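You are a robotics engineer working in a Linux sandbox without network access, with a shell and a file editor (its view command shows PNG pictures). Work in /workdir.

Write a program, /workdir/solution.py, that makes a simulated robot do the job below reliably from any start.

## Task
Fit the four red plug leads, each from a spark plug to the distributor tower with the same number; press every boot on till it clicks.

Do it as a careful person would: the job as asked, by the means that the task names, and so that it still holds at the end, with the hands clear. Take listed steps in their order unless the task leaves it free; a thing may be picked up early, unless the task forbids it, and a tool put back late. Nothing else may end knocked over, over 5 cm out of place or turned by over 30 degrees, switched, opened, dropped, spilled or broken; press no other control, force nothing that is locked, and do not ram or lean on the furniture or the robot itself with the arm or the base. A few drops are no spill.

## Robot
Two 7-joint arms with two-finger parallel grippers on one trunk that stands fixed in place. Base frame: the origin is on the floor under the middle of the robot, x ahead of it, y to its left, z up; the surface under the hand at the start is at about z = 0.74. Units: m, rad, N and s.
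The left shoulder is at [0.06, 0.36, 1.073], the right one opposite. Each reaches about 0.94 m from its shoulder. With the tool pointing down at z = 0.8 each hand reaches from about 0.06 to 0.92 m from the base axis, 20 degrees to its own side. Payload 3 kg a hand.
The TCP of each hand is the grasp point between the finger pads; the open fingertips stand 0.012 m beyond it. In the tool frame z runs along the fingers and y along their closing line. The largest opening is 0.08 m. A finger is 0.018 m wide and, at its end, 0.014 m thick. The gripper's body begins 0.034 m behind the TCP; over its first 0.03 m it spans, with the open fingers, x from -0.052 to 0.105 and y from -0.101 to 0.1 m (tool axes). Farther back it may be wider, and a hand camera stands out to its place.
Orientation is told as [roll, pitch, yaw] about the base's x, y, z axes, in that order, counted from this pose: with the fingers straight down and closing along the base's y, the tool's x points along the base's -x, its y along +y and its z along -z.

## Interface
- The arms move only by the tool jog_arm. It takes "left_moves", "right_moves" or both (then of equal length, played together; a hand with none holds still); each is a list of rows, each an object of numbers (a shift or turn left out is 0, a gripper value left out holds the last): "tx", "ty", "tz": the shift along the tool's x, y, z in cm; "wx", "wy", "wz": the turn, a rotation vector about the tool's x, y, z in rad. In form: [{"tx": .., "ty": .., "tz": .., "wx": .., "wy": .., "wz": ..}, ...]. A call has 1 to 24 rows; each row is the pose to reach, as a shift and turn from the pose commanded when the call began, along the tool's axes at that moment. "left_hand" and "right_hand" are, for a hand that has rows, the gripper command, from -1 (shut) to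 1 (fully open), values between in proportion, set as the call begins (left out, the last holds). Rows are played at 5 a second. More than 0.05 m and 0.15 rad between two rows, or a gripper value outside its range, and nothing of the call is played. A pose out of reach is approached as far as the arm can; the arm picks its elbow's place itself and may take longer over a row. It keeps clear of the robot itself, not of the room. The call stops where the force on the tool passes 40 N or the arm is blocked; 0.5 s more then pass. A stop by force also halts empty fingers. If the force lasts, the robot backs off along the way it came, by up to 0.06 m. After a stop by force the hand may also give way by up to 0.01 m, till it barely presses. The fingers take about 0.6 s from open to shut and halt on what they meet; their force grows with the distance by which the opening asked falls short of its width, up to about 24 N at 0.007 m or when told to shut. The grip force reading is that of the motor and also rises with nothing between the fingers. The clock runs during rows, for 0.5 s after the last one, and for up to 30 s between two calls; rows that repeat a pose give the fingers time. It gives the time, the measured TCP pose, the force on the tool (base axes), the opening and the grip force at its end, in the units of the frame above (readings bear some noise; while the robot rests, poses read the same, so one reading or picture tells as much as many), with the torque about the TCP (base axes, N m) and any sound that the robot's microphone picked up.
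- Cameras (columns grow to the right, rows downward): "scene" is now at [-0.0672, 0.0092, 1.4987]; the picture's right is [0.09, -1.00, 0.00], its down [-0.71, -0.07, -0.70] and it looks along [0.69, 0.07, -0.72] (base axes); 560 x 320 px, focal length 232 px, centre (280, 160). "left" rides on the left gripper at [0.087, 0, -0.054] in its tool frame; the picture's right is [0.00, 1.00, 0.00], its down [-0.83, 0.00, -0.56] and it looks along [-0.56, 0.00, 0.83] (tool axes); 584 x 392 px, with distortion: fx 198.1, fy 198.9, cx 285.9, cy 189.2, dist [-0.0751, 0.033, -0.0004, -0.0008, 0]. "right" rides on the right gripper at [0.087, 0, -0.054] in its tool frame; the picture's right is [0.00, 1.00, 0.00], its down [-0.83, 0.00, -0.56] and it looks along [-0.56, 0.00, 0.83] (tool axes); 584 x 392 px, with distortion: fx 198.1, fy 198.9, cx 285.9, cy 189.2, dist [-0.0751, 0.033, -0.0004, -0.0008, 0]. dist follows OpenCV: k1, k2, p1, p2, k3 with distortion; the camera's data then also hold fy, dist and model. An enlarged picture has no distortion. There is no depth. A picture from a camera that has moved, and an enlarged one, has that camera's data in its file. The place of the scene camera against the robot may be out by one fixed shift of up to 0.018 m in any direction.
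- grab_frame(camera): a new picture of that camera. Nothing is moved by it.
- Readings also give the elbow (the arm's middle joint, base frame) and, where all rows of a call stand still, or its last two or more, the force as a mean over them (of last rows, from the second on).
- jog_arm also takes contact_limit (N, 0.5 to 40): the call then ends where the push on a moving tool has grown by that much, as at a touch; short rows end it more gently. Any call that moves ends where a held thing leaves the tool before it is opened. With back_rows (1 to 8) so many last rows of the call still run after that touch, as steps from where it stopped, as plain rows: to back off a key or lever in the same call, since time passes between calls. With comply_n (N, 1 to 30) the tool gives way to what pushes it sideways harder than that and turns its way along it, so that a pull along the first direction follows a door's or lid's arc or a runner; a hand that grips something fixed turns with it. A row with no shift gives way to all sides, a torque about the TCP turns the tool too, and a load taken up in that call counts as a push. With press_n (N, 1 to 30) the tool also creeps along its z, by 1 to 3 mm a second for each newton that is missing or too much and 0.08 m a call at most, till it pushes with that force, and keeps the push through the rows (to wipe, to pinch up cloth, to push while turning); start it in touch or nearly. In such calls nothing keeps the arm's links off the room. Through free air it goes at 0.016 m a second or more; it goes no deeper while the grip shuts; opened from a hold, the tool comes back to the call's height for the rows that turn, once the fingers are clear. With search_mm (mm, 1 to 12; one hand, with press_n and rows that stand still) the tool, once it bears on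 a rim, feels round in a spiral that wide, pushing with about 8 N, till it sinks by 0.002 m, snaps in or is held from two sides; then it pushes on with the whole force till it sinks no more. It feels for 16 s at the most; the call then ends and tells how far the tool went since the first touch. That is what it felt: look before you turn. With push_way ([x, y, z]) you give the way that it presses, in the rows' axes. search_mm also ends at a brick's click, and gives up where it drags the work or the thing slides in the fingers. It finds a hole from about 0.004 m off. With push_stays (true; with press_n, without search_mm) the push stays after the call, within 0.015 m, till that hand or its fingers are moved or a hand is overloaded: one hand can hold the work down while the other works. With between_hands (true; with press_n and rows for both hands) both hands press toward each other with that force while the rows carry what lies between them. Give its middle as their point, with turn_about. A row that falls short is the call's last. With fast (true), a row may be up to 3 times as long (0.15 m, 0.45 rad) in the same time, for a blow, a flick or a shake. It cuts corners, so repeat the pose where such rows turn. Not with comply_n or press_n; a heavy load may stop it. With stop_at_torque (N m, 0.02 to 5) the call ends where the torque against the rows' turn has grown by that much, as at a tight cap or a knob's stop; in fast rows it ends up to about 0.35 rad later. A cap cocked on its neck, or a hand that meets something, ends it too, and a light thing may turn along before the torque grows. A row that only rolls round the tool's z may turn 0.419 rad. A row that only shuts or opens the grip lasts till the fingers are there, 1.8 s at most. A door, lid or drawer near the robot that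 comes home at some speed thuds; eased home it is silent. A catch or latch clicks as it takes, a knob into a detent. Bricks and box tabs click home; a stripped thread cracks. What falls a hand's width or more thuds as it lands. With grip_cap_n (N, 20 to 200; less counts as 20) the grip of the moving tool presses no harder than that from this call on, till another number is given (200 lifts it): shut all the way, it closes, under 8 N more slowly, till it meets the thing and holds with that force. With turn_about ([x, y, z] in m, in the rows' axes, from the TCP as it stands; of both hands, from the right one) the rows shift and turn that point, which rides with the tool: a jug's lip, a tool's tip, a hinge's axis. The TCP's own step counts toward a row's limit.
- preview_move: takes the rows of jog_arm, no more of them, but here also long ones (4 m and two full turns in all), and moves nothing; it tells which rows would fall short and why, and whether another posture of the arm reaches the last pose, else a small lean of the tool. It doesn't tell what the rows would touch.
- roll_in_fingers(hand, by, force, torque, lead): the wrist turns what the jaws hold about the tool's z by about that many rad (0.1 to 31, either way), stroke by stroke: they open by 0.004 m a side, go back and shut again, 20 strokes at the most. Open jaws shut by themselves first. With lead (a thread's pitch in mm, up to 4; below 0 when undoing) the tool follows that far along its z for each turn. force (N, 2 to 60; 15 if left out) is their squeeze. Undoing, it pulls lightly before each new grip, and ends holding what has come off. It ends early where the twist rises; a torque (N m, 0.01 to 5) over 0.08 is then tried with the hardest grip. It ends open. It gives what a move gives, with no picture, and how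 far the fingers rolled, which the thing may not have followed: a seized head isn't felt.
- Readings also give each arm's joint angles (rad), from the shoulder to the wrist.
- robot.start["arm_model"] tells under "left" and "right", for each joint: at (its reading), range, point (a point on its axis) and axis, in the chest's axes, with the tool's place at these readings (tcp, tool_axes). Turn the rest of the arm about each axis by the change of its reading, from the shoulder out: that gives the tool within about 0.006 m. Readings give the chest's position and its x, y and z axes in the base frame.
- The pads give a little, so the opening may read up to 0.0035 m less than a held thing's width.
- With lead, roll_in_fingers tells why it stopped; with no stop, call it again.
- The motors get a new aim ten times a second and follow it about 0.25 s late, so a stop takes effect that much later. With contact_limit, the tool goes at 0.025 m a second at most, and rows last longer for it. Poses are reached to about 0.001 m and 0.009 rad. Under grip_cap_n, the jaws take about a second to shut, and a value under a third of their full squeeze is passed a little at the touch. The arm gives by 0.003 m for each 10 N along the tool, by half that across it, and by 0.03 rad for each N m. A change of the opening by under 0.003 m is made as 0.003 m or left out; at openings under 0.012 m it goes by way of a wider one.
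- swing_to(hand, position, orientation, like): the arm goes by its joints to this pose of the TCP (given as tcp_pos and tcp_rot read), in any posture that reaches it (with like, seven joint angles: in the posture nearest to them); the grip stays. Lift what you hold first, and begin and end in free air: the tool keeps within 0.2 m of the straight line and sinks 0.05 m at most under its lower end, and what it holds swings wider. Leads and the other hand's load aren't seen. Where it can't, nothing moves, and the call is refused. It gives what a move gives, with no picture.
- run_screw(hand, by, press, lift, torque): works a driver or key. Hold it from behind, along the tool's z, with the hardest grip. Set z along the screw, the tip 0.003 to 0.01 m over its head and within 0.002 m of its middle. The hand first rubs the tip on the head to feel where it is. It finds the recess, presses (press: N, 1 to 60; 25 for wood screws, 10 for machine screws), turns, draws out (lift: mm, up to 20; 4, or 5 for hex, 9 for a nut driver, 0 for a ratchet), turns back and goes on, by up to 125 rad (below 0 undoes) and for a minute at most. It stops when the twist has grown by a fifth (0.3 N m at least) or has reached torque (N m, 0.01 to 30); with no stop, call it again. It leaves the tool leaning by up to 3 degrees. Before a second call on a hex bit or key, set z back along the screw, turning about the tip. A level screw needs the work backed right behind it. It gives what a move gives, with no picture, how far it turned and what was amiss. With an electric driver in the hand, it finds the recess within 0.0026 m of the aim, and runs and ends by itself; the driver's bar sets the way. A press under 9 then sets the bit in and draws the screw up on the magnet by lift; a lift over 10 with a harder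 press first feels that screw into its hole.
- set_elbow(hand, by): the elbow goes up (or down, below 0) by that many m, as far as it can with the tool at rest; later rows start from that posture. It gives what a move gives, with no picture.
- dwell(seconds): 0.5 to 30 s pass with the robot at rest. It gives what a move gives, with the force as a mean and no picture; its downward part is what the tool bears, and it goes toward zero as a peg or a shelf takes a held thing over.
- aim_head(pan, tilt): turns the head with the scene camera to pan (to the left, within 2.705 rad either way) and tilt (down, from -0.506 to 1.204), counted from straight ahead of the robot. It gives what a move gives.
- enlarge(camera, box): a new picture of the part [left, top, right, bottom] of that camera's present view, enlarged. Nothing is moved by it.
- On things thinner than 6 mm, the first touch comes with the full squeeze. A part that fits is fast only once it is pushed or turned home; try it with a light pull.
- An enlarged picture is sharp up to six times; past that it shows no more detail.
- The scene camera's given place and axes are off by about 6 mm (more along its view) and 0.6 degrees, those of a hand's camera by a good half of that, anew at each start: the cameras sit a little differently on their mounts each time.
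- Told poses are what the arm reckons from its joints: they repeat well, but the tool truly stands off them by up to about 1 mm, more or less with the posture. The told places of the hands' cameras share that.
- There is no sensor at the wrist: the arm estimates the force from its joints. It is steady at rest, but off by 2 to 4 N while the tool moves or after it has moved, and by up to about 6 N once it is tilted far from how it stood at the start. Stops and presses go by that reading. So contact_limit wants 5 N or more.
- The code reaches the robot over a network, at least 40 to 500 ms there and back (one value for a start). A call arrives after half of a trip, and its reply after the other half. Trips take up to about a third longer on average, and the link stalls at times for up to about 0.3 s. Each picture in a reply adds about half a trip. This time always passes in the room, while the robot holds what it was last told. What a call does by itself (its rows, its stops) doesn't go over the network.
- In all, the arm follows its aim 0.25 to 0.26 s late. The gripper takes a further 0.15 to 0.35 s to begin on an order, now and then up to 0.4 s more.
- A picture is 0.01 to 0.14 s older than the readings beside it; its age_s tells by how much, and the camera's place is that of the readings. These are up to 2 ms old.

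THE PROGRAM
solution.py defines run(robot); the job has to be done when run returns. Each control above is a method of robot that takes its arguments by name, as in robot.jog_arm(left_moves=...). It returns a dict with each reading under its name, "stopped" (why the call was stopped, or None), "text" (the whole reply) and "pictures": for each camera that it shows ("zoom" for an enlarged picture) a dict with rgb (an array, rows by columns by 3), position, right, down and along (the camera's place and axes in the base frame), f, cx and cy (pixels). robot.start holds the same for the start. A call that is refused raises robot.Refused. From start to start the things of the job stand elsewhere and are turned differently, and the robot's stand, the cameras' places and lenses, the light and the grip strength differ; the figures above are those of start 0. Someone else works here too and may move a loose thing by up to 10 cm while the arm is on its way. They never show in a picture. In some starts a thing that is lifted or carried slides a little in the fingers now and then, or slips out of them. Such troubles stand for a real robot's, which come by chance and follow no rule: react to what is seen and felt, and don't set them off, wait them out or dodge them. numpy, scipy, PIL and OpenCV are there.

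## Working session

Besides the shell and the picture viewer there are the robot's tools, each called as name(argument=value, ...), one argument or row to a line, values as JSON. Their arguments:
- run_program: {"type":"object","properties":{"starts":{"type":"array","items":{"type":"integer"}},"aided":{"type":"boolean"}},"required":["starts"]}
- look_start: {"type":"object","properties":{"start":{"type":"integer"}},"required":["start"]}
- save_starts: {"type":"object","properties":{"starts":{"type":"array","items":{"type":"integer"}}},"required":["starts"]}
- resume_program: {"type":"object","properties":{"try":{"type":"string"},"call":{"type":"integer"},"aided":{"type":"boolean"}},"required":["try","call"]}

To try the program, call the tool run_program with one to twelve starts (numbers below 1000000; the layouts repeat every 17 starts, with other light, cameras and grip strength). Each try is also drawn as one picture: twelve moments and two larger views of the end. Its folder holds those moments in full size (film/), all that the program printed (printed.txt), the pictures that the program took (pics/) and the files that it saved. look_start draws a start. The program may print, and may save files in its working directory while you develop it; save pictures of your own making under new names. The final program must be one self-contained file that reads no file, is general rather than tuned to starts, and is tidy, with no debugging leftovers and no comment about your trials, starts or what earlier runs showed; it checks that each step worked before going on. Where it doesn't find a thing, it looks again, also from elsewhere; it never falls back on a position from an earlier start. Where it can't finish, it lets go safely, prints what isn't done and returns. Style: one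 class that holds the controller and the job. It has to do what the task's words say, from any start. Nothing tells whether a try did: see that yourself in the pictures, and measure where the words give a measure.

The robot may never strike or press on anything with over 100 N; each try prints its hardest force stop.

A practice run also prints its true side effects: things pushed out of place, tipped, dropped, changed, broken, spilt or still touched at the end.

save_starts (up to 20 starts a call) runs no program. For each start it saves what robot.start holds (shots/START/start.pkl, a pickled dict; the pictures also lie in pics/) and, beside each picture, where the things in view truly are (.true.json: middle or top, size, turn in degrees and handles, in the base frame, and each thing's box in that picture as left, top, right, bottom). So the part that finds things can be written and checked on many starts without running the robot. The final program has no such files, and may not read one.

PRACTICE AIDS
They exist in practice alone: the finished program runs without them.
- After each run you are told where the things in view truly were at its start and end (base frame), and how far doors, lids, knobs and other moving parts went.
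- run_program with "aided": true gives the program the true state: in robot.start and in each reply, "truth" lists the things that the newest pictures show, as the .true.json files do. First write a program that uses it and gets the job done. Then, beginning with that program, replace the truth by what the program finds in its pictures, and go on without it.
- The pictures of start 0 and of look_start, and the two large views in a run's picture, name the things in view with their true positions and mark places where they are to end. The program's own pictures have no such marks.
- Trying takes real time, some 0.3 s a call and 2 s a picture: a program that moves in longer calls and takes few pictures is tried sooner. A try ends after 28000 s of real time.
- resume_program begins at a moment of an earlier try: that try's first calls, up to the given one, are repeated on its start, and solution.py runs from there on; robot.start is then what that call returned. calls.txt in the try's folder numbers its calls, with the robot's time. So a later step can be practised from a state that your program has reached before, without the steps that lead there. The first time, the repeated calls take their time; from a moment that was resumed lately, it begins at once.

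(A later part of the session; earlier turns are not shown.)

```bash
cd /workdir && cat src/vision.py
```

```text
# ---------------------------------------------------------------- geometry

def unit(v):
    v = np.asarray(v, float)
    return v / np.linalg.norm(v, axis=-1, keepdims=True)


def turn(rotvec):
    return Rotation.from_rotvec(rotvec).as_matrix()


def level(degrees):
    """The level direction at this bearing from the base's x axis."""
    a = np.radians(degrees)
    return np.stack([np.cos(a), np.sin(a), np.zeros_like(a)], -1)


def bearing(v):
    return np.degrees(np.arctan2(v[1], v[0]))


def wrap(degrees):
    return (degrees + 180) % 360 - 180


def slanted(heading, dip):
    """The direction with this bearing that points down by dip (degrees)."""
    d = np.radians(np.asarray(dip, float))[..., None]
    return level(heading) * np.cos(d) - UP * np.sin(d)


def dip_of(v):
    return np.degrees(np.arcsin(np.clip(-v[2], -1, 1)))


def across(v, axis):
    """The unit part of v that is square to axis."""
    return unit(v - axis * np.sum(v * axis, -1, keepdims=True))


def tool_frame(out, side, lean):
    """Tool axes that hold a boot whose mouth faces `out`, from `side`, leaning toward its cable."""
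    side = across(side, out)
    s, c = np.sin(np.radians(lean)), np.cos(np.radians(lean))
    x, z = c * out + s * side, s * out - c * side
    return np.column_stack([x, np.cross(z, x), z])


def plain_hold(lean):
    """A boot in the fingers, in the tool's frame, with the fingertips level with its underside."""
    s, c = np.sin(np.radians(lean)), np.cos(np.radians(lean))
    rise = 0.012 * c + 0.009 * abs(s) + 0.0018 - BOOT_RADIUS
    out = np.array([c, 0, s])
    return Item(mouth=GRIP_STATION * out - rise * np.array([s, 0, -c]), out=out)


def lean_of(hold):
    return np.degrees(np.arctan2(hold.out[2], hold.out[0]))


def holding_pose(hold, mouth, out, side):
    """The tool's pose at which a boot held like this has the given mouth and direction."""
    axes = tool_frame(out, side, lean_of(hold))
    return mouth - axes @ hold.mouth, axes


def shifted(pose, by):
    return pose[0] + by, pose[1]


def balls(start, end, radius, step=0.006):
    """A chain of balls (x, y, z, radius) from one point to another."""
    points = np.linspace(start, end, 2 + int(np.linalg.norm(end - start) / step))
    return np.column_stack([points, np.broadcast_to(radius, len(points))])


def boot_balls(boot):
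    return balls(boot.mouth - 0.007 * boot.out, boot.mouth - 0.039 * boot.out, BOOT_RADIUS)


def arch(plug, tower):
    """The room that a fitted cord may take up between two post tips, as balls."""
    part = np.linspace(0, 1, 40)[:, None]
    height = 0.135 * np.sqrt(4 * part * (1 - part))
    spine = plug + (tower - plug) * part ** 2 * (3 - 2 * part) + (0.028 + height) * UP
    return np.hstack([spine, CORD_RADIUS + 0.2 * height])


def clearance(pose, opening, obstacles):
    """The least gap between the hand and a list of balls."""
    finger = FINGER_BOXES + [0, opening / 2, 0]
    boxes = np.concatenate([HAND_BOXES, finger, finger * [1, -1, 1]])
    near = obstacles[np.linalg.norm(obstacles[:, :3] - pose[0], axis=1) < 0.35]
    local = (near[:, :3] - pose[0]) @ pose[1]
    beyond = np.abs(local[:, None] - boxes.mean(1)) - np.ptp(boxes, axis=1) / 2
    distance = np.linalg.norm(np.maximum(beyond, 0), axis=-1) + np.minimum(beyond.max(-1), 0)
    return np.min(distance - near[:, 3:], initial=1.0)


# ---------------------------------------------------------------- pictures

def picture(data):
    rgb = np.asarray(data["rgb"], np.float32)
    axes = Rotation.from_matrix(np.column_stack([data["right"], data["down"], data["along"]])).as_matrix()
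    return Item(rgb=rgb, smooth=cv2.GaussianBlur(rgb, (0, 0), 0.8), origin=np.array(data["position"]),
                axes=axes, f=data["f"], centre=np.array([data["cx"], data["cy"]]))


def project(pic, points):
    local = (points - pic.origin) @ pic.axes
    return pic.centre + pic.f * local[..., :2] / np.maximum(local[..., 2:], 1e-3)


def cast(pic, pixels, height):
    """Where the rays through these pixels meet the level plane at this height."""
    local = (pixels - pic.centre) / pic.f
    rays = np.concatenate([local, np.ones_like(local[..., :1])], -1) @ pic.axes.T
    return pic.origin + rays * ((height - pic.origin[2]) / np.minimum(rays[..., 2], -1e-3))[..., None]


def corrected(pic, error):
    """The picture with its camera shifted and turned by a mounting error (camera axes)."""
    return Item(**{**vars(pic), "origin": pic.origin + pic.axes @ error[:3], "axes": pic.axes @ turn(error[3:])})


def in_view(pic, pixels, margin=2):
    return np.all((pixels > margin) & (pixels < np.array(pic.rgb.shape[1::-1]) - margin), -1)


def sample(image, pixels):
    flat = pixels.reshape(-1, 2).astype(np.float32) - 0.5
    grid = np.concatenate([flat, np.zeros((-len(flat) % 512, 2), np.float32)]).reshape(-1, 512, 2)
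    values = cv2.remap(image, grid, None, cv2.INTER_LINEAR, borderMode=cv2.BORDER_REPLICATE)
    return values.reshape((-1,) + image.shape[2:])[:len(flat)].reshape(pixels.shape[:-1] + image.shape[2:])


def plan_grid(centre, heading, half, step):
    """A level grid of points as seen from the robot: rows run toward it, columns to its right."""
    a, b = (np.arange(-round(h / step), round(h / step) + 1) * step for h in np.broadcast_to(half, 2))
    return centre - a[:, None, None] * level(heading) - b[None, :, None] * level(heading + 90)


def redness(rgb):
    return (rgb[..., 0] - rgb[..., 1:].max(-1)) / (rgb[..., 0] + rgb[..., 1:].max(-1) + 12)


def ramp(values, low, high):
    return np.clip((values - low) / (high - low), 0, 1).astype(np.float32)


def peak(score):
    """Row and column of the greatest value, to a fraction of a cell."""
    i, j = np.unravel_index(np.argmax(score[1:-1, 1:-1]), np.subtract(score.shape, 2))
    near = score[i:i + 3, j:j + 3]
    shift = [np.clip(0.5 * (a - c) / min(a - 2 * b + c, -1e-9), -1, 1) for a, b, c in (near[:, 1], near[1])]
    return i + 1 + shift[0], j + 1 + shift[1]


def solve(residual, x, spread, start=None, soft=np.inf, rounds=4):
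    """Gauss-Newton that keeps x within about `spread` of `start` and discounts residuals over `soft`."""
    start = x if start is None else start
    for _ in range(rounds):
        r = residual(x)
        slope = np.stack([(residual(x + 1e-3 * e) - r) / 1e-3 for e in np.diag(spread)], 1)
        weighted = slope.T / (1 + (r / soft) ** 2)
        x = x - spread * np.linalg.solve(weighted @ slope + np.eye(len(x)), weighted @ r + (x - start) / spread)
    return x


# ---------------------------------------------------------------- labels

def find_caps(pic):
    """The three likeliest places of the distributor cap: a red disc with a pale middle."""
    grid = plan_grid(np.array([0.65, 0, CAP_TOP]), 0, (0.35, 0.5), 0.002)
    pixels = project(pic, grid)
    red = ramp(redness(sample(pic.smooth, pixels)), 0.15, 0.3) * in_view(pic, pixels)
    radius = np.linalg.norm(plan_grid(np.zeros(3), 0, 0.04, 0.002), axis=-1)
    ring, middle = (radius > 0.022) & (radius < 0.04), radius < 0.012
    score = cv2.filter2D(red, -1, ring / ring.sum() - 0.7 * middle / middle.sum())
    places = []
    for _ in range(3):
        places.append(grid.reshape(-1, 3)[score.argmax()])
        score[np.linalg.norm(grid - places[-1], axis=-1) < 0.05] = -1
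    return places


def find_label(pic, guess, heading, size, cells, reach):
    """Middle and contrast of a block of white squares (`cells`: their offsets) near the guess."""
    step = 0.0004
    half = np.abs(cells).max() + size / 2 + 0.002
    offsets = plan_grid(np.zeros(3), 0, half, step)[..., None, :2] - cells
    rim = np.abs(offsets).max(-1).min(-1) - size / 2
    inner, outer = ramp(-np.abs(rim + 0.0007), -0.0007, 0), ramp(-np.abs(rim - 0.0007), -0.0007, 0)
    grid = plan_grid(guess, heading, half + reach, step)
    pixels = project(pic, grid)
    white = np.log(sample(pic.rgb, pixels)[..., 1] + 40)
    score = cv2.matchTemplate(white, inner / inner.sum() - outer / outer.sum(), cv2.TM_CCORR)
    i, j = np.subtract(peak(score), (len(score) - 1) / 2) * step
    middle = guess - i * level(heading) - j * level(heading + 90)
    return middle, score.max() * in_view(pic, project(pic, plan_grid(middle, heading, half, half))).all()


def find_labels(pic, guess, heading, heights, reach):
    """The cap's label block and the four plug labels: their pixels, and their contrasts."""
    cap, contrast = max((find_label(pic, cast(pic, project(pic, guess), guess[2] + height), heading,
                                    CAP_LABEL, CAP_CELLS, reach) for height in heights), key=lambda found: found[1])
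    found = [(cap, contrast)] + [find_label(pic, cap + turn(np.radians(heading) * UP) @ offset, heading,
                                            PLUG_LABEL, np.zeros((1, 2)), 0.009) for offset in PLUG_LABELS]
    return project(pic, np.array([place for place, _ in found])), np.array([contrast for _, contrast in found])


def read_digit(pic, middle, heading, size):
    """How well a label's ink matches each of the numbers 1 to 4."""
    grey = sample(pic.rgb, project(pic, plan_grid(middle, heading, 0.44 * size, size / 60)))[..., 1]
    ink = ramp(-grey, -0.65 * np.percentile(grey, 80), -0.4 * np.percentile(grey, 80))
    rows, columns = np.nonzero(ink > 0.5)
    if len(rows) < 20:
        return np.zeros(4)
    mid, wide = (columns.min() + columns.max() + 1) / 2, 0.3 * (np.ptp(rows) + 1)
    ink = np.pad(ink[rows.min():rows.max() + 1], ((0, 0), (20, 20)))[:, round(mid - wide) + 20:round(mid + wide) + 20]
    seen = cv2.resize(ink, (6, 9), interpolation=cv2.INTER_AREA).ravel()
    return np.array([np.corrcoef(seen, [int(c) for c in glyph if c != " "])[0, 1] for glyph in GLYPHS])


# ---------------------------------------------------------------- round things

def outline(pic, end, axis, profile, spans, rim):
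    """Points, tangents and inner points along the outline of a turned shape.

    The shape begins at `end` and runs along `axis`; profile lists (distance, radius), spans the
    stretches whose flanks are wanted, and rim says whether the edge of the first end is wanted too.
    """
    s = np.concatenate([np.linspace(a, b, max(2, round((b - a) / 0.001))) for a, b in spans])
    radius = np.interp(s, *profile.T)
    slope = (np.interp(s + 1e-5, *profile.T) - radius) / 1e-5
    eye = pic.origin - end
    height = eye @ axis
    near = across(eye, axis)
    side = np.cross(axis, near)
    angle = np.arccos(np.clip((radius + slope * (height - s)) / (eye @ near), -0.95, 0.95))
    angle, s, radius, slope = np.r_[angle, -angle], np.tile(s, 2), np.tile(radius, 2), np.tile(slope, 2)
    spokes = np.cos(angle)[:, None] * near + np.sin(angle)[:, None] * side
    inner = end + s[:, None] * axis
    points, tangents = inner + radius[:, None] * spokes, axis + slope[:, None] * spokes
    if rim:
        angle = np.linspace(-1, 1, 13)[:, None] + (np.pi if height < 0 else 0)
        points = np.vstack([points, end + profile[0, 1] * (np.cos(angle) * near + np.sin(angle) * side)])
        tangents = np.vstack([tangents, np.cos(angle) * side - np.sin(angle) * near])
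        inner = np.vstack([inner, np.tile(end + 0.02 * axis, (13, 1))])
    return points, tangents, inner


def find_edges(pic, points, tangents, inner, reach):
    """The nearest strong edge beside each outline point: its pixel, normal (m a pixel) and weight."""
    pixels = project(pic, points)
    along = unit(project(pic, points + 1e-4 * tangents) - pixels)
    normal = along[:, ::-1] * [1, -1]
    normal *= np.sign(np.sum(normal * (pixels - project(pic, inner)), 1) + 1e-9)[:, None]
    scale = pic.f / np.median((points - pic.origin) @ pic.axes[:, 2])
    span = max(reach * scale, 2.0)
    offsets = np.arange(-round(2 * span) - 2, round(2 * span) + 3) / 2
    spots = (pixels[:, None, None] + offsets[:, None, None] * normal[:, None, None]
             + np.array([-1.5, 0, 1.5])[:, None] * along[:, None, None])
    reds = sample(pic.smooth, spots).mean(2)[..., 0]
    rise = reds[:, 4:] - reds[:, :-4]
    strength = rise / (reds[:, 4:] + reds[:, :-4] + 150)
    offsets = offsets[2:-2]
    best = np.arange(len(pixels)), np.argmax(strength * (1 - 0.5 * (offsets / span) ** 2), 1)
    share = np.maximum(rise - 0.5 * rise[best][:, None], 1e-9) * (np.abs(offsets - offsets[best[1], None]) <= 2.5)
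    shift = share @ offsets / share.sum(1)
    return pixels + shift[:, None] * normal, normal / scale, ramp(strength[best], 0.01, 0.05) * in_view(pic, pixels, 4)


def fit_shape(pics, place, spread, shape, reaches):
    """Moves a turned shape onto its edges in the pictures.

    place(x) gives its end and axis for parameters x that start at zero. Returns x and the share
    of the outline that lies on an edge.
    """
    x = zero = np.zeros(len(spread))

    def points(pic, x):
        return outline(pic, *place(x), shape.profile, shape.spans, shape.rim)

    def residual(x):
        return np.concatenate([np.sum((project(pic, points(pic, x)[0]) - found) * normal, 1) * weight
                               / max(reach / 3, 0.0003, 0.6 * np.linalg.norm(normal[0]))
                               for pic, (found, normal, weight) in zip(pics, edges)])

    for reach in reaches:
        edges = [find_edges(pic, *points(pic, x), reach) for pic in pics]
        x = solve(residual, x, np.array(spread), zero, soft=1.0, rounds=3)
    strong = np.concatenate([weight for _, _, weight in edges]) > 0.5
    return x, np.mean(strong & (np.abs(residual(x)) < 1.2))


def refine_lying(pics, boot, height=0.0015, reach=0.004):
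    """Fits a boot to its outline, with the rim of its mouth on the bench or about `height` off it."""
    def place(x):
        out = slanted(bearing(boot.out) + x[3], dip_of(boot.out) + x[4])
        middle = boot.mouth + x[:3] - GRIP_STATION * boot.out
        mouth = middle + GRIP_STATION * out
        mouth[2] = BENCH + BOOT_RADIUS * np.hypot(*out[:2]) + x[2]
        return mouth, -out

    x, share = fit_shape(pics, place, (0.005, 0.005, height, 15, 12), BOOT, [reach, 0.7 * reach, 0.0015, 0.001, 0.0007])
    mouth, axis = place(x)
    return Item(mouth=mouth, out=-axis, share=share)


def refine_held(pic, hold, slide):
    """Fits the boot between the fingers to its outline in a picture given in the tool's frame."""
    def place(x):
        out = turn([0, x[3], x[4]]) @ hold.out
        return hold.mouth + x[:3] + slide * hold.out + GRIP_STATION * (out - hold.out), -out

    x, share = fit_shape([pic], place, (0.003, 0.001, 0.003, 0.12, 0.01), HELD_BOOT, [0.003, 0.002, 0.001, 0.0007, 0.0005])
    mouth, axis = place(x)
    return Item(mouth=mouth, out=-axis, share=share)


def spot_boots(pic, dips, wanted):
    """Boots that lie on the bench or rest their mouth on it: dark, with a red cord behind them."""
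    red = ramp(redness(pic.smooth), 0.2, 0.4)
    light = np.log(pic.smooth.max(-1) + 15)
    size = BOOT_RADIUS * pic.f / np.linalg.norm(cast(pic, np.array(red.shape[::-1]) / 2, BENCH) - pic.origin)
    step = max(1, int(size / 3))
    window = np.ones((2 * int(0.7 * size) + 1,) * 2)
    beside_dark = light - cv2.erode(light + red, window) > 0.25
    joints = np.argwhere(((red > 0.5) & beside_dark)[::step, ::step])[:, ::-1] * step + 0.5
    joints = joints[wanted(cast(pic, joints, BENCH + 0.015))]
    if not len(joints):
        return []
    guesses = []
    for dip in dips:
        lift = BOOT_RADIUS * np.cos(np.radians(dip)) + BOOT_LENGTH * np.sin(np.radians(dip))
        out = slanted(np.arange(0.0, 360, 6), dip)
        rear = cast(pic, joints, BENCH + lift)[:, None] + 0.001 * out
        mouth = rear + BOOT_LENGTH * out
        score = boot_likeness(pic, light, red, mouth, rear)
        guesses += [(score[i, j], mouth[i, j], out[j]) for i, j in enumerate(score.argmax(1))]
    boots = []
    for score, mouth, out in sorted(guesses, key=lambda g: -g[0]):
        if score < 0.5:
            break
        spine = project(pic, np.linspace(mouth, mouth - BOOT_LENGTH * out, 9))
        if all(np.linalg.norm(spine[4] - b.spine, axis=1).min() > 1.1 * size for b in boots):
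            boots.append(Item(mouth=mouth, out=out, score=score, spine=spine))
    return boots


def boot_likeness(pic, light, red, mouth, rear):
    """0 to 1: how much the picture looks like a boot between these ends."""
    a, b = project(pic, mouth), project(pic, rear)
    radius = BOOT_RADIUS * pic.f / ((mouth + rear) / 2 - pic.origin).dot(pic.axes[:, 2])[..., None]
    facing = np.abs(np.sum(unit(mouth - rear) * unit(mouth - pic.origin), -1, keepdims=True))
    ahead = unit(a - b) * radius
    side = ahead[..., ::-1] * [1, -1]
    inside, outside = [], []
    for part, wide in ((0.08, 1), (0.3, 1), (0.5, 1), (0.7, 1), (0.9, 0.7)):
        for sign in (-1, 1):
            inside.append(a + part * (b - a) + sign * (wide - 0.4) * side)
            outside.append(a + part * (b - a) + sign * (wide + 0.4) * side)
    for sign in (-0.5, 0, 0.5):
        inside.append(a + (facing - 0.4) * ahead + sign * side)
        outside.append(a + (facing + 0.4) * ahead + sign * side)
    inside, outside = np.array(inside), np.array(outside)
    body = sample(light, inside)
    edge = ramp(sample(light, outside) - np.maximum(body, np.median(body, 0)), 0.1, 0.55) * (1 - sample(red, inside))
    cord = sample(red, np.array([b - k * ahead for k in (0.4, 0.9, 1.5)])).mean(0)
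    thin = 1 - sample(red, np.array([b - ahead + side, b - ahead - side])).min(0)
    return (0.7 * edge[:10].mean(0) + 0.3 * edge[10:].mean(0)) * (0.3 + 0.7 * cord * thin)
```

```bash
cd /workdir && sed -n 1,420p src/job.py
```

```text
# ---------------------------------------------------------------- the job

class LeadFitter:
    """Finds the engine, then takes each lead with both hands and presses its boots on.

    Posts 0 to 3 are the spark plugs and 4 to 7 the towers.
    """

    def __init__(self, robot):
        self.robot, self.now = robot, robot.start
        self.mounts = {camera: picture(data) for camera, data in robot.start["pictures"].items()}
        for hand in HANDS:
            place, axes = self.pose(hand)
            mount = self.mounts[hand]
            mount.origin, mount.axes = (mount.origin - place) @ axes, axes.T @ mount.axes
        self.errors = {camera: np.zeros(6) for camera in self.mounts}
        self.centre, self.heading = None, 0.0
        self.pairs = {}                         # number: (plug, tower)
        self.holds = {}                         # hand: the boot that it holds, in the tool's frame
        self.seated = {}                        # post: the hand and the tool's pose that fitted it
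        self.missed = []                        # places where a grasp or a landing came to nothing

    # ------------------------------------------------------------ moving

    def pose(self, hand):
        turned = Rotation.from_euler("xyz", self.now[hand + "_tcp_rot"]).as_matrix()
        return np.array(self.now[hand + "_tcp_pos"]), turned @ TOOL_DOWN

    def width(self, hand):
        return self.now[hand + "_gripper_width"]

    def jog(self, paths, openings=None, **options):
        """Plays one list of poses for each hand."""
        for hand, poses in paths.items():
            start, axes = self.pose(hand)
            steps = [np.r_[100 * (place - start) @ axes, Rotation.from_matrix(axes.T @ goal).as_rotvec()]
                     for place, goal in poses]
            options[hand + "_moves"] = [dict(zip(("tx", "ty", "tz", "wx", "wy", "wz"), step.tolist()))
                                        for step in steps]
        for hand, opening in (openings or {}).items():
            options[hand + "_hand"] = opening / 0.04 - 1
        self.now = self.robot.jog_arm(**options)

    def move(self, paths, pace=0.04, openings=None, **options):
        """Takes the hands through their waypoints together, and tells whether they arrived."""
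        rows = {hand: [self.pose(hand)] for hand in paths}
        for goals in zip(*paths.values()):
            legs = [(row, *row[-1], place - row[-1][0], Rotation.from_matrix(axes @ row[-1][1].T).as_rotvec())
                    for row, (place, axes) in zip(rows.values(), goals)]
            count = 1 + int(max(max(np.linalg.norm(shift) / pace, np.linalg.norm(swing) / min(4 * pace, 0.13))
                                for *_, shift, swing in legs))
            for row, place, axes, shift, swing in legs:
                row += [(place + part * shift, turn(part * swing) @ axes) for part in np.arange(1, count + 1) / count]
        for first in range(1, len(row), 24):
            batch = {hand: poses[first:first + 24] for hand, poses in rows.items()}
            self.jog(batch, openings, **options)
            if self.now["stopped"] or not all(self.is_at(hand, poses[-1], 0.02) for hand, poses in batch.items()):
                return False
        return True

    def is_at(self, hand, pose, within):
        place, axes = self.pose(hand)
        return max(np.linalg.norm(place - pose[0]), Rotation.from_matrix(axes.T @ pose[1]).magnitude() / 5) < within

    def travel(self, paths, **options):
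        """A move through free air, which has to arrive."""
        if not self.move(paths, **options):
            raise RuntimeError(self.now["stopped"] or "a pose is out of reach")

    def set_fingers(self, hand, opening):
        self.jog({hand: [self.pose(hand)] * 2}, {hand: opening})

    def let_go(self, hand):
        """Opens a little and draws the fingers back off the boot."""
        self.holds.pop(hand, None)
        self.set_fingers(hand, 0.03)
        pose = self.pose(hand)
        self.move({hand: [shifted(pose, -0.04 * pose[1][:, 2])]}, pace=0.02)

    def park(self, *hands):
        """Raises the hands and takes them to their own sides, out of the scene camera's way."""
        paths = {}
        for hand in hands:
            side, (place, axes) = HANDS[hand], self.pose(hand)
            goal = self.at([-0.06, 0.32 * side, 0.15]), tool_frame(-UP, self.toward(100 * side), 85)
            if not self.is_at(hand, goal, 0.02):
                paths[hand] = [(place + max(0, 0.7 * (goal[0][2] - place[2])) * UP, axes), goal]
        if paths:
            self.travel(paths)
        for hand in paths:
            if self.now[hand + "_joint angles"][1] < 0.05:
                self.now = self.robot.swing_to(hand=hand, position=self.now[hand + "_tcp_pos"],
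                                               orientation=self.now[hand + "_tcp_rot"], like=ELBOW_OUT)

    # ------------------------------------------------------------ looking

    def look(self, camera, target, half):
        """An enlarged picture that spans `half` metres to either side of the target."""
        view = Item(**vars(self.mounts[camera]))
        if camera in HANDS:
            place, axes = self.pose(camera)
            view.origin, view.axes = place + axes @ view.origin, axes @ view.axes
        view = corrected(view, self.errors[camera])
        size = np.array(view.rgb.shape[1::-1])
        span = size * np.clip(half * view.f / max((target - view.origin) @ view.axes[:, 2], 0.01) / size[0], 1 / 12, 0.5)
        middle = np.clip(project(view, target), span, size - span)
        reply = self.robot.enlarge(camera=camera, box=[round(v) for v in np.r_[middle - span, middle + span].tolist()])
        return corrected(picture(reply["pictures"]["zoom"]), self.errors[camera])

    def viewpoint(self, target, azimuth, lean, distance):
        """The tool's pose at which the hand's camera sees the target clear of the fingers."""
        axes = tool_frame(-UP, self.toward(azimuth), lean)
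        return target - axes @ (distance * unit([-0.33, 0, 0.94]) + [0.087, 0, -0.054]), axes

    # ------------------------------------------------------------ the engine

    def at(self, offset):
        return self.centre + np.asarray(offset) @ turn(np.radians(self.heading) * UP).T

    def offset_of(self, place):
        return (place - self.centre) @ turn(np.radians(self.heading) * UP)

    def toward(self, azimuth):
        return level(self.heading + azimuth)

    def find_engine(self):
        """Finds the engine by its labels in the scene camera, turning the head if need be."""
        for pan, tilt in ((None, None), (0.0, 0.8), (0.4, 0.7), (-0.4, 0.7)):
            if pan is not None:
                self.centre = np.array([0.6, 0, CAP_TOP])
                self.park(*HANDS)
                self.now = self.robot.aim_head(pan=pan, tilt=tilt)
                self.mounts["scene"] = picture(self.robot.grab_frame(camera="scene")["pictures"]["scene"])
            for guess in find_caps(self.look("scene", np.array([0.65, 0, CAP_TOP]), 0.55)):
                pic = self.look("scene", guess + [0.05, 0, 0], 0.2)
                found = {heading: find_labels(pic, guess, heading, [0], 0.015) for heading in range(-30, 31, 6)}
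                heading = max(found, key=lambda h: found[h][1].sum())
                pixels, contrast = found[heading]
                if contrast[0] > LABEL_CONTRAST and np.sum(contrast > LABEL_CONTRAST) >= 4:
                    self.centre, self.heading = cast(pic, pixels[0], CAP_TOP), float(heading)
                    return Item(camera="scene", pic=pic, pixels=pixels, seen=contrast > LABEL_CONTRAST)
        raise RuntimeError("the engine was not found")

    def sight_engine(self, hand, azimuth, lean):
        """Finds the labels in a hand's picture from this side."""
        target = self.at([0.05, 0, -0.01])
        self.travel({hand: [self.viewpoint(target, azimuth, lean, 0.25)]})
        pic = self.look(hand, target, 0.23)
        pixels, contrast = find_labels(pic, self.centre, self.heading, np.arange(-0.016, 0.017, 0.004), 0.06)
        if contrast[0] > LABEL_CONTRAST:
            self.centre = cast(pic, pixels[0], CAP_TOP)
        return Item(camera=hand, pic=pic, pixels=pixels, seen=np.minimum(contrast, contrast[0]) > LABEL_CONTRAST)

    def calibrate(self, sights):
        """Fits the engine's place and the cameras' mounting errors to the labels that were seen."""
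        centre, heading = self.centre, self.heading
        labels = np.vstack([np.zeros(3), PLUG_LABELS])

        def residual(x):
            self.centre, self.heading = centre + [x[0], x[1], 0], heading + x[2]
            self.errors = dict(zip(("scene", *HANDS), x[3:].reshape(3, 6)))
            return np.concatenate([
                (project(corrected(s.pic, self.errors[s.camera]), self.at(labels)) - s.pixels)[s.seen].ravel()
                * np.linalg.norm(s.pic.origin - centre) / s.pic.f / 0.0003 for s in sights])

        spread = np.r_[0.02, 0.02, 5, [0.012] * 3, [0.01] * 3, [0.003, 0.003, 0.007, 0.006, 0.006, 0.006] * 2]
        x = solve(residual, np.zeros(len(spread)), spread, soft=3, rounds=10)
        return np.median(np.abs(residual(x))) < 1.5

    def read_numbers(self, sights):
        """Pairs each plug with the tower of the same number; the pairs with far towers come first."""
        pics = [corrected(s.pic, self.errors[s.camera]) for s in sights if s.camera in HANDS]
        posts = []
        for labels, size in ((PLUG_LABELS, PLUG_LABEL), (np.pad(CAP_CELLS, ((0, 0), (0, 1))), CAP_LABEL)):
            match = np.array([np.max([read_digit(pic, self.at(label), self.heading, size) for pic in pics], 0)
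                              for label in labels]).T
            numbers, order = linear_sum_assignment(-match)
            if match[numbers, order].min() < 0.75:
                return False
            posts.append(order)
        pairs = {number + 1: (int(plug), 4 + int(tower)) for number, (plug, tower) in enumerate(zip(*posts))}
        self.pairs = dict(sorted(pairs.items(), key=lambda p: (-POSTS[p[1][1], 0], abs(POSTS[p[1][0], 1]))))
        return True

    def learn_engine(self):
        sights = [self.find_engine()]
        for views in (((180, 75), (90, 75)), ((195, 80), (75, 70)), ((165, 70), (100, 90))):
            for hand, side in HANDS.items():
                self.park(OTHER[hand])
                sights += [self.sight_engine(hand, side * azimuth, lean) for azimuth, lean in views]
            good = [s.camera for s in sights if s.seen.sum() >= 3]
            if min(map(good.count, HANDS)) >= 2 and self.calibrate(sights) and self.read_numbers(sights):
                return
        raise RuntimeError("the labels on the engine could not be read")

    def obstacles(self, without=None):
        """The engine with its posts and fitted leads, as balls."""
        parts = [balls(np.array([x, -0.145, z]), np.array([x, 0.145, z]), 0.015, 0.012)
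                 for x, z in ((0.09, -0.08), (0.09, -0.055), (0.09, -0.0325), (0.11, -0.0325), (0.13, -0.0325),
                              (0.16, -0.02), (0.16, -0.001), (0.18, -0.001))]
        for spoke in level(np.arange(0, 360, 20)):
            parts.append(balls(0.034 * spoke - 0.01 * UP, 0.034 * spoke - 0.05 * UP, 0.01, 0.012))
        parts.append(np.array([[0, 0, -0.03, 0.03], [0, -0.047, -0.035, 0.017], [0, 0, -0.075, 0.02],
                               [0.166, 0.097, 0.008, 0.019]]))
        for post, tip in enumerate(POSTS):
            if post in self.seated and post != without:
                parts.append(balls(tip - 0.014 * UP, tip + 0.018 * UP, BOOT_RADIUS))
            elif post != without:
                parts.append(balls(tip - 0.02 * UP, tip - 0.005 * UP, 0.005))
        for ends in self.pairs.values():
            if all(post in self.seated for post in ends):
                parts.append(arch(*POSTS[list(ends)]))
        parts = np.vstack(parts)
        return np.column_stack([self.at(parts[:, :3]), parts[:, 3]])

    # ------------------------------------------------------------ taking a lead

    def on_bench(self, places):
        """Which of these places are on the open bench around the engine."""
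        x, y, _ = np.abs(self.offset_of(places).T)
        ahead = self.offset_of(places)[:, 0]
        return (y < 0.45) & (x < 0.35) & ((ahead < 0.05) | (y > 0.19)) & (np.maximum(x, y) > 0.055)

    def survey(self, pic):
        """The loose boots in a picture, and the red cords as balls."""
        boots = [refine_lying([pic], boot, 0.0003, 0.003) for boot in spot_boots(pic, [0], self.on_bench)]
        grid = plan_grid(self.at([-0.1, 0, CORD_RADIUS - CAP_HEIGHT]), self.heading, (0.22, 0.44), 0.004).reshape(-1, 3)
        pixels = project(pic, grid)
        cords = grid[(redness(sample(pic.smooth, pixels)) > 0.33) & in_view(pic, pixels) & self.on_bench(grid)]
        return [b for b in boots if b.share > 0.55], np.column_stack([cords, np.full(len(cords), 0.002)])

    def survey_bench(self):
        return self.survey(self.look("scene", self.at([-0.11, 0, -CAP_HEIGHT]), 0.36))

    def search_bench(self):
        """Looks for loose boots from one place after another, till there are some."""
        self.park(*HANDS)
        boots, cords = self.survey_bench()
        for hand, side in HANDS.items():
            for x, y in ((-0.1, 0.3), (0.1, 0.3)):
                if not boots:
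                    target = self.at([x, side * y, -CAP_HEIGHT])
                    self.travel({hand: [self.viewpoint(target, side * 120, 80, 0.35)]})
                    boots, cords = self.survey(self.look(hand, target, 0.3))
            self.park(hand)
        return boots, cords

    def choose_grasp(self, boots, cords):
        """The boot, lean and opening that leave the hand the most room; those in front are preferred."""
        engine, options = self.obstacles(), []
        for boot in boots:
            loose = np.vstack([cords] + [boot_balls(other) for other in boots if other is not boot])
            x, y, _ = self.offset_of(boot.mouth)
            azimuth = wrap(bearing(boot.out) - self.heading)
            hand = "left" if np.sin(np.radians(azimuth)) + 2 * y > 0 else "right"
            doubt = (0.02 * max(0, 0.9 - boot.share) + 0.01 * x + 0.0001 * max(0, abs(wrap(azimuth - 110 * HANDS[hand])) - 60)
                     + 0.004 * sum(np.linalg.norm(boot.mouth - place) < 0.02 for place in self.missed))
            for lean, cost in ((LEAN, 0), (15, 0.004), (0, 0.0045), (-15, 0.005)):
                pose = holding_pose(plain_hold(lean), boot.mouth, boot.out, UP)
                fixed = min(clearance(shifted(pose, lift * UP), 0.04, engine) for lift in (0, 0.03, 0.06))
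                for opening, room in ((0.036, 0.004), (0.031, 0.003), (0.027, 0.002)):
                    gap = min(clearance(pose, opening, loose), room) + 3 * min(fixed - 0.012, 0)
                    options.append(Item(boot=boot, hand=hand, lean=lean, opening=opening, fixed=fixed,
                                        worth=gap - cost - doubt))
        return max((option for option in options if option.fixed > 0.003), key=lambda option: option.worth, default=None)

    def grasp(self, hand, boot, lean, opening, way):
        """Comes to the boot against the direction `way` and shuts the fingers on it."""
        pose = holding_pose(plain_hold(lean), boot.mouth, boot.out, UP)
        self.travel({hand: [shifted(pose, 0.024 * way)]}, pace=0.015, openings={hand: opening})
        self.move({hand: [shifted(pose, lift * way) for lift in (0.005, 0.003, 0.0015, 0)]}, pace=0.005, contact_limit=9)
        if np.linalg.norm(self.pose(hand)[0] - pose[0]) < 0.003:
            self.set_fingers(hand, 0)
            if self.has_boot(hand):
                self.holds[hand] = plain_hold(lean)
                return
            self.set_fingers(hand, opening)
        self.missed.append(boot.mouth)
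        self.move({hand: [shifted(pose, 0.05 * way)]})
        raise RuntimeError("the fingers did not get the boot")

    def has_boot(self, hand):
        return 0.015 < self.width(hand) < 0.0215

    def take_boot(self):
        """Takes a boot of a loose lead; one that lies too near the engine is moved to the front."""
        choice = self.choose_grasp(*self.search_bench())
        if choice is None:
            raise RuntimeError("no loose lead is to be seen within reach")
        hand, boot = choice.hand, choice.boot
        pose = holding_pose(plain_hold(choice.lean), boot.mouth, boot.out, UP)
        outside = 0.06 * self.toward(90 * HANDS[hand]) + 0.13 * UP
        self.travel({hand: [shifted(pose, outside), shifted(pose, 0.05 * UP)]}, openings={hand: 0.06})
        middle = boot.mouth - GRIP_STATION * boot.out
        pic = self.look(hand, middle, 0.1)
        seen = refine_lying([pic], boot, 0.0007)
        if seen.share < 0.6:
            self.missed.append(boot.mouth)
            raise RuntimeError("the boot is no longer where it was seen")
        self.grasp(hand, seen, choice.lean, choice.opening, UP)
        if choice.lean != LEAN:
            side = HANDS[hand]
            goal = holding_pose(self.holds[hand], self.at([-0.18, 0.21 * side, 0.011 - CAP_HEIGHT]),
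                                self.toward(105 * side), UP)
            self.travel({hand: [shifted(self.pose(hand), 0.03 * UP), shifted(goal, 0.03 * UP)]}, pace=0.025)
            self.move({hand: [goal]}, pace=0.01, contact_limit=9)
            self.let_go(hand)

    def choose_landing(self, hand, boots, cords):
        """A free spot in front of the engine where this hand can take the far boot of a lead."""
        side, engine = HANDS[hand], self.obstacles()
        loose = np.vstack([np.full(4, 9.0)] + [boot_balls(boot) for boot in boots])[:, :3]

        def worth(spot):
            x, y, _ = self.offset_of(spot)
            pose = holding_pose(plain_hold(LEAN), spot + 0.006 * UP, slanted(self.heading + 90 * side, 50), UP)
            return (3 * min(clearance(pose, 0.04, engine), 0.03) + min(np.linalg.norm(loose - spot, axis=1).min(), 0.07)
                    + 0.5 * np.linalg.norm(cords[:, :3] - spot, axis=1).min(initial=0.025)
                    - 0.02 * sum(np.linalg.norm(spot - place) < 0.03 for place in self.missed)
                    - 0.1 * abs(x + 0.16) - 0.05 * abs(y - 0.07 * side))

        return max((self.at([x, y * side, -CAP_HEIGHT]) for x in np.arange(-0.2, -0.11, 0.01)
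                    for y in np.arange(0, 0.15, 0.02)), key=worth)

    def take_far_boot(self, holder):
        """Lifts the lead clear, stands its free boot on the bench and takes that with the other hand."""
        hand, side, hold = OTHER[holder], HANDS[holder], self.holds[holder]
        self.park(hand)
        outward = self.toward(90 * side)
        high = holding_pose(hold, self.at([-0.16, 0.13 * side, 0.14]), -UP, outward)
        self.travel({holder: [shifted(self.pose(holder), 0.06 * UP), high]}, pace=0.03)
        spot = self.choose_landing(hand, *self.survey_bench())
        path = [holding_pose(hold, spot + away * outward + height * UP, -UP, outward)
                for away, height in ((0.15, 0.22), (0.16, 0.17), (0.22, 0.135), (0.29, 0.11))]
        self.travel({holder: path}, pace=0.015)
        if not self.has_boot(holder):
            return
        scene = self.look("scene", spot + 0.02 * UP, 0.2)
        boot = self.find_slanted([scene], spot, -outward, 0.13)
        pose = holding_pose(plain_hold(LEAN), boot.mouth, slanted(bearing(-outward), 50), UP)
        self.travel({hand: [shifted(pose, 0.12 * UP - 0.08 * outward), shifted(pose, 0.06 * UP)]}, openings={hand: 0.06})
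        boot = self.find_slanted([self.look(hand, boot.mouth + 0.015 * UP, 0.09), scene], boot.mouth, -outward, 0.07)
        pose = holding_pose(plain_hold(LEAN), boot.mouth, boot.out, UP)
        self.travel({hand: [shifted(pose, -0.05 * pose[1][:, 2])]}, pace=0.025)
        self.grasp(hand, boot, LEAN, 0.042, -pose[1][:, 2])

    def find_slanted(self, pics, spot, way, within):
        """The boot near the spot that stands on its rim and slants this way."""
        guesses = [guess for pic in pics for guess in
                   spot_boots(pic, [25, 40, 55, 70], lambda places: np.linalg.norm(places - spot, axis=1) < within)]
        boots = [refine_lying(pics, guess, 0.001 * len(pics) - 0.0007) for guess in guesses]
        boots = [b for b in boots if b.share > 0.7 and 18 < dip_of(b.out) < 68 and across(b.out, UP) @ way > 0.7]
        if not boots:
            self.missed.append(spot)
            raise RuntimeError("the free boot of the lead does not stand as it should")
        return max(boots, key=lambda b: b.share)

    # ------------------------------------------------------------ fitting a lead

    def measure_hold(self, hand):
        """Sees how the boot now sits in the fingers, and tells whether it can be pressed on like that."""
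        if not self.has_boot(hand):
            return False
        (place, axes), hold = self.pose(hand), self.holds[hand]
        pic = self.look(hand, place + axes @ (hold.mouth - 0.012 * hold.out), 0.065)
        pic.origin, pic.axes = (pic.origin - place) @ axes, axes.T @ pic.axes
        fits = [refine_held(pic, hold, slide) for slide in (0, 0.005, -0.005, 0.01, -0.01)]
        self.holds[hand] = hold = max(fits, key=lambda fit: fit.share)
        return hold.share > 0.5 and abs(lean_of(hold) - LEAN) < 15 and 0.014 < hold.mouth @ hold.out < 0.036

    def seat_pose(self, hold, post, azimuth, height=-SEAT_DEPTH):
        """The tool's pose at which the boot's mouth is this high over the post's tip."""
        return holding_pose(hold, self.at(POSTS[post]) + height * UP, -UP, self.toward(azimuth))

    def choose_azimuth(self, hand, post):
        """The side from which this hand has the most room at the post."""
        engine, side = self.obstacles(without=post), HANDS[hand]

        def worth(azimuth):
            pose = self.seat_pose(plain_hold(LEAN), post, side * azimuth)
            room = min(clearance(shifted(pose, lift * UP), 0.03, engine) for lift in (0, 0.03))
            return min(room, 0.008) - 0.00008 * abs(azimuth - 100)

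        return side * max(range(80, 211, 5), key=worth)

    def waiting_pose(self, hand, post, azimuth):
        pose = self.seat_pose(self.holds[hand], post, azimuth, 0.04)
        return shifted(pose, 0.06 * self.toward(azimuth))

    def carry(self, tasks):
        """Lifts both boots, mouths down, and brings each to wait beside its post."""
        paths = {}
        for hand, (post, azimuth) in tasks.items():
            side = HANDS[hand]
            ready = holding_pose(self.holds[hand], self.at([-0.15, 0.11 * side, 0.09]), -UP, self.toward(100 * side))
            paths[hand] = [shifted(self.pose(hand), 0.04 * UP), ready, self.waiting_pose(hand, post, azimuth)]
        self.travel(paths, pace=0.03)

    def press_on(self, hand, post, azimuth):
        """Sets the boot over the post and presses it down till it clicks."""
        self.travel({hand: [self.seat_pose(self.holds[hand], post, azimuth, 0.015)]}, pace=0.02)
        for sideways, backward in ((0, 0), (0, 0.002), (0, -0.002), (0.002, 0), (-0.002, 0)):
            if not self.measure_hold(hand):
                return False
            aside = sideways * self.toward(azimuth + 90) + backward * self.toward(azimuth)
            seat = shifted(self.seat_pose(self.holds[hand], post, azimuth), aside)
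            self.travel({hand: [shifted(seat, (SEAT_DEPTH + 0.004) * UP)]}, pace=0.008)
            self.move({hand: [shifted(seat, 0.011 * UP)]}, pace=0.004, contact_limit=12)
            if self.pose(hand)[0][2] < seat[0][2] + 0.0145 and self.push_home(hand, seat[0][2]):
                self.seated[post] = hand, self.pose(hand)
                return True
            self.move({hand: [shifted(self.pose(hand), 0.025 * UP)]}, pace=0.008)
        return False

    def push_home(self, hand, height):
        """Pushes straight down till the boot has clicked and bears on its seat, then eases off."""
        clicked, stroke = False, self.pose(hand)[0][2] - height + 0.004
        for _ in range(5):
```

```bash
cd /workdir && sed -n 421,900p src/job.py; cat src/dev.py
```

```text
            self.move({hand: [shifted(self.pose(hand), -stroke * UP)]}, pace=0.003)
            clicked, stroke = clicked or "snap" in self.now["text"], 0.002
            if clicked or self.now["stopped"] or self.now[hand + "_contact_force"][2] > 30:
                break
        self.move({hand: [shifted(self.pose(hand), self.now[hand + "_contact_force"][2] / ARM_STIFFNESS * UP)]})
        return clicked

    def fit_lead(self, plug, tower):
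        """With a boot in each hand: presses one onto the plug and then the other onto the tower."""
        first = "left" if POSTS[plug, 1] > 0 else "right"
        tasks = {hand: (post, self.choose_azimuth(hand, post)) for hand, post in ((first, plug), (OTHER[first], tower))}
        self.carry(tasks)
        for hand, (post, azimuth) in tasks.items():
            if not all(map(self.has_boot, self.holds)):
                return
            pressed = self.press_on(hand, post, azimuth)
            self.let_go(hand)
            self.travel({hand: [shifted(self.pose(hand), 0.07 * self.toward(azimuth) + 0.02 * UP)]})
            self.park(hand)
            if not pressed:
                raise RuntimeError("a boot did not go on")

    def pull_off(self, post):
        """Takes a fitted boot off again, so that its lead can be taken up anew."""
        hand, pose = self.seated[post]
        self.park(*HANDS)
        back = -pose[1][:, 2]
        self.travel({hand: [shifted(pose, 0.12 * back), shifted(pose, 0.03 * back)]}, openings={hand: 0.032})
        self.move({hand: [pose]}, pace=0.008, contact_limit=12)
        self.set_fingers(hand, 0)
        self.holds[hand] = plain_hold(LEAN)
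        del self.seated[post]
        self.travel({hand: [shifted(pose, 0.04 * UP)]}, pace=0.008)

    # ------------------------------------------------------------ the whole

    def advance(self, ends):
        """Does the next thing that the lead between these two posts needs."""
        self.holds = {hand: hold for hand, hold in self.holds.items() if self.has_boot(hand)}
        fitted = [post for post in ends if post in self.seated]
        if len(self.holds) == 2:
            self.fit_lead(*ends)
        elif fitted:
            self.pull_off(fitted[0])
        elif self.holds:
            self.take_far_boot(*self.holds)
        else:
            self.take_boot()

    def is_fitted(self, number):
        return number in self.pairs and all(post in self.seated for post in self.pairs[number])

    def work(self):
        self.learn_engine()
        for number, ends in self.pairs.items():
            self.missed = []
            for _ in range(STEPS_PER_LEAD):
                try:
                    self.advance(ends)
                except (RuntimeError, self.robot.Refused) as trouble:
                    print(f"Lead {number}: {trouble}.")
                if self.is_fitted(number):
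                    break
            else:
                return

    def run(self):
        try:
            self.work()
        except (RuntimeError, self.robot.Refused) as trouble:
            print(f"Stopped: {trouble}.")
        left = [number for number in (1, 2, 3, 4) if not self.is_fitted(number)]
        print(f"Not fitted: leads {left}." if left else "All four leads are fitted.")


def run(robot):
    LeadFitter(robot).run()


# ================= dev only
import pickle, time, os, traceback
np.set_printoptions(precision=4,suppress=True,linewidth=220)
class Proxy:
    def __init__(s,r): s.r=r; s.start=r.start; s.Refused=r.Refused; s.n=0; s.f=open('log.txt','w')
    def log(s,*a): print(*a,file=s.f,flush=True)
    def __getattr__(s,name):
        def call(**kw):
            s.n+=1
            try: L=getattr(s.r,name)(**kw)
            except s.Refused as e:
                s.log(s.n,name,'REFUSED',e); raise
            if 'truth' in L and name=='enlarge': pickle.dump(L['truth'],open(f'truth{s.n:03d}.pkl','wb'))
            if 'clock' in L and 'left_tcp_pos' in L:
                extra=[l for l in L['text'].split('\n') if not l.startswith(('left_','right_','chest','head pan','clock')) and 'joints allow' not in l]
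                for h in HANDS:
                    if h+'_moves' in kw or kw.get('hand')==h:
                        s.log(s.n,h[0].upper(),L['clock'],len(kw.get(h+'_moves',[])),L[h+'_tcp_pos'],L[h+'_tcp_rot'],'F',L[h+'_contact_force'],'w',L[h+'_gripper_width'],'q',[round(v,1) for v in L[h+'_joint angles']],L['stopped'] or '',extra or '')
            else: s.log(s.n,name,kw)
            return L
        return call
def brief(v):
    if isinstance(v,Item): return '{'+' '.join(f'{k}={brief(x)}' for k,x in vars(v).items() if k not in('pic','rgb','smooth','spine','pixels'))+'}'
    if isinstance(v,(list,tuple)): return '['+' '.join(map(brief,v))+']'
    if isinstance(v,np.ndarray): return str(v) if v.size<8 else f'<{len(v)}>'
    if isinstance(v,(float,np.floating)): return f'{v:.4f}'
    return str(v)
def traced(name,after=None):
    fn=getattr(LeadFitter,name)
    def w(self,*a,**k):
        t=time.process_time()
        try: r=fn(self,*a,**k)
        except Exception as e:
            self.robot.log('  !!',name,repr(e)); raise
        self.robot.log('  ##',name,brief([x for x in a if isinstance(x,(str,int))]),'->',brief(r)[:900],after(self,*a) if after else '',f'cpu {time.process_time()-t:.1f}')
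        return r
    setattr(LeadFitter,name,w)
for n in 'find_engine sight_engine survey choose_grasp choose_landing find_slanted choose_azimuth push_home press_on take_boot take_far_boot fit_lead pull_off'.split(): traced(n)
traced('calibrate',lambda s,*a:f'{s.centre} {s.heading:.2f} {s.errors}')
traced('read_numbers',lambda s,*a:s.pairs)
traced('measure_hold',lambda s,h:brief(s.holds.get(h))+f' lean {lean_of(s.holds[h]):.1f}')
_adv=LeadFitter.advance
def adv(self,ends):
    pickle.dump({k:v for k,v in vars(self).items() if k not in('robot','now','mounts')}|{'mounts':{c:Item(**{**vars(m),'rgb':np.zeros(m.rgb.shape,np.uint8)[:,:,:0],'smooth':0}) for c,m in self.mounts.items()}},open(f'state{self.robot.n:03d}.pkl','wb'))
    self.robot.log('== advance',ends,'at call',self.robot.n)
    if STOP_AFTER and self.robot.n>STOP_AFTER: raise KeyboardInterrupt
    return _adv(self,ends)
LeadFitter.advance=adv
def run(robot):
    p=Proxy(robot)
    try:
        if RESUME:
            job=LeadFitter.__new__(LeadFitter); vars(job).update(pickle.loads(RESUME)); job.robot=p; job.now=robot.start
            job.learn_engine=lambda:None
            job.run()
        else: LeadFitter(p).run()
    except KeyboardInterrupt: pass
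    except Exception: traceback.print_exc(); p.log(traceback.format_exc())
```

```bash
cd /workdir && ls runs runs/011_start5 | head -60; cat lg.sh pk.py zm.py mont.py devlib.py
```

```text
runs:
002_start0
003_start1
003_start2
003_start3
003_start4
003_start5
003_start6
003_start7
003_start8
004_start0
005_start0
006_start0
007_start0
008_start12
008_start2
008_start6
009_start13
009_start5
010_start13
011_start13
011_start5
011_start6

runs/011_start5:
calls.txt
film
film.png
log.txt
pics
printed.txt
solution.py
state012.pkl
state019.pkl
state029.pkl
state050.pkl
state056.pkl
state064.pkl
state075.pkl
state096.pkl
state102.pkl
state112.pkl
state135.pkl
state145.pkl
state152.pkl
state156.pkl
state164.pkl
state175.pkl
#!/bin/bash
# lg.sh run pattern before after
grep -v -e enlarge -e '## survey' runs/$1*/log.txt | sed -e "s/\['stops so far[^]]*\]//; s/, 'stops so far[^]]*\]/]/; s/(the readings are from after the stop); the commanded pose is now the measured one//; s/the force on the tool changed by as much.*/CONTACT/" | grep -B${3:-5} -A${4:-2} -E "$2" | cut -c1-${5:-230}
# pk.py run kind [cols scale slice] : montage of the zoom pictures taken just before a logged event
import sys,glob,re
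from mont import *
def pics(run,kind):
    out=[]
    for d in sorted(glob.glob('runs/'+run+'*')):
        z=sorted(glob.glob(d+'/pics/*_zoom.png')); L=open(d+'/log.txt').read().split('\n')
        n=sum(' enlarge ' in l for l in L); z=z[len(z)-n:]; k=-1
        for l in L:
            if ' enlarge ' in l: k+=1
            elif re.search(kind,l) and k>=0 and (not out or out[-1]!=z[k]): out.append(z[k])
    return out
if __name__=='__main__':
    f=pics(sys.argv[1],sys.argv[2])
    if len(sys.argv)>5: f=eval('f['+sys.argv[5]+']')
    print(len(f)); mont(f,'v/a.png',int(sys.argv[3]),float(sys.argv[4]))
import sys,glob
from mont import *
d=sorted(glob.glob('runs/'+sys.argv[1]+'*'))[0]
f=sorted(glob.glob(d+'/pics/*_zoom.png'))
if len(sys.argv)>2: f=eval('f['+sys.argv[2]+']')
mont(f,'v/a.png',int(sys.argv[3]) if len(sys.argv)>3 else 3,float(sys.argv[4]) if len(sys.argv)>4 else 1)
import sys,cv2,numpy as np
def mont(files,out,cols,scale=1,crop=None,labels=True):
    ims=[]
    for f in files:
        im=cv2.imread(f) if isinstance(f,str) else f
        if crop: im=im[crop[1]:crop[3],crop[0]:crop[2]]
        im=cv2.resize(im,None,fx=scale,fy=scale,interpolation=cv2.INTER_CUBIC if scale>1 else cv2.INTER_AREA)
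        if labels and isinstance(f,str): cv2.putText(im,f[-28:],(3,12),0,0.45,(0,255,255),1)
        ims.append(im)
    h=max(i.shape[0] for i in ims);w=max(i.shape[1] for i in ims)
    rows=(len(ims)+cols-1)//cols
    M=np.zeros((rows*h,cols*w,3),np.uint8)
    for k,i in enumerate(ims):
        M[k//cols*h:k//cols*h+i.shape[0],k%cols*w:k%cols*w+i.shape[1]]=i
    cv2.imwrite(out,M)
import numpy as np, cv2, json, glob, pickle
from types import SimpleNamespace as Item
from scipy.spatial.transform import Rotation
np.set_printoptions(precision=4,suppress=True,linewidth=200)
def load(f):
    p=json.load(open(f.replace('.png','.json')))
    rgb=cv2.imread(f.replace('.json','.png'))[:,:,::-1].astype(np.float32)
    A=np.column_stack([p['right'],p['down'],p['along']]); u,_,v=np.linalg.svd(A)
    return Item(rgb=rgb,smooth=cv2.GaussianBlur(rgb,(0,0),0.8),origin=np.array(p['position']),axes=u@v,f=p['f'],centre=np.array([p['cx'],p['cy']]))
def overlay(p,end,axis,shape,G,half=45,scale=4,centre=None):
    c=G['project'](p,end+axis*0.024 if centre is None else centre); x0,y0=int(c[0]-half),int(c[1]-half)
    im=cv2.warpAffine(p.rgb[:,:,::-1].astype(np.uint8),np.array([[scale,0,-(x0-.5)*scale-.5],[0,scale,-(y0-.5)*scale-.5]],float),(int(2*half*scale),)*2,flags=cv2.INTER_CUBIC)
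    im=(255*(im/255.)**0.6).astype(np.uint8)
    pts=G['project'](p,G['outline'](p,end,axis,shape.profile,shape.spans,shape.rim)[0])
    for q in (pts-[x0,y0])*scale: cv2.circle(im,tuple(np.round(q-.5).astype(int)),1,(0,255,0),-1)
    return im
```

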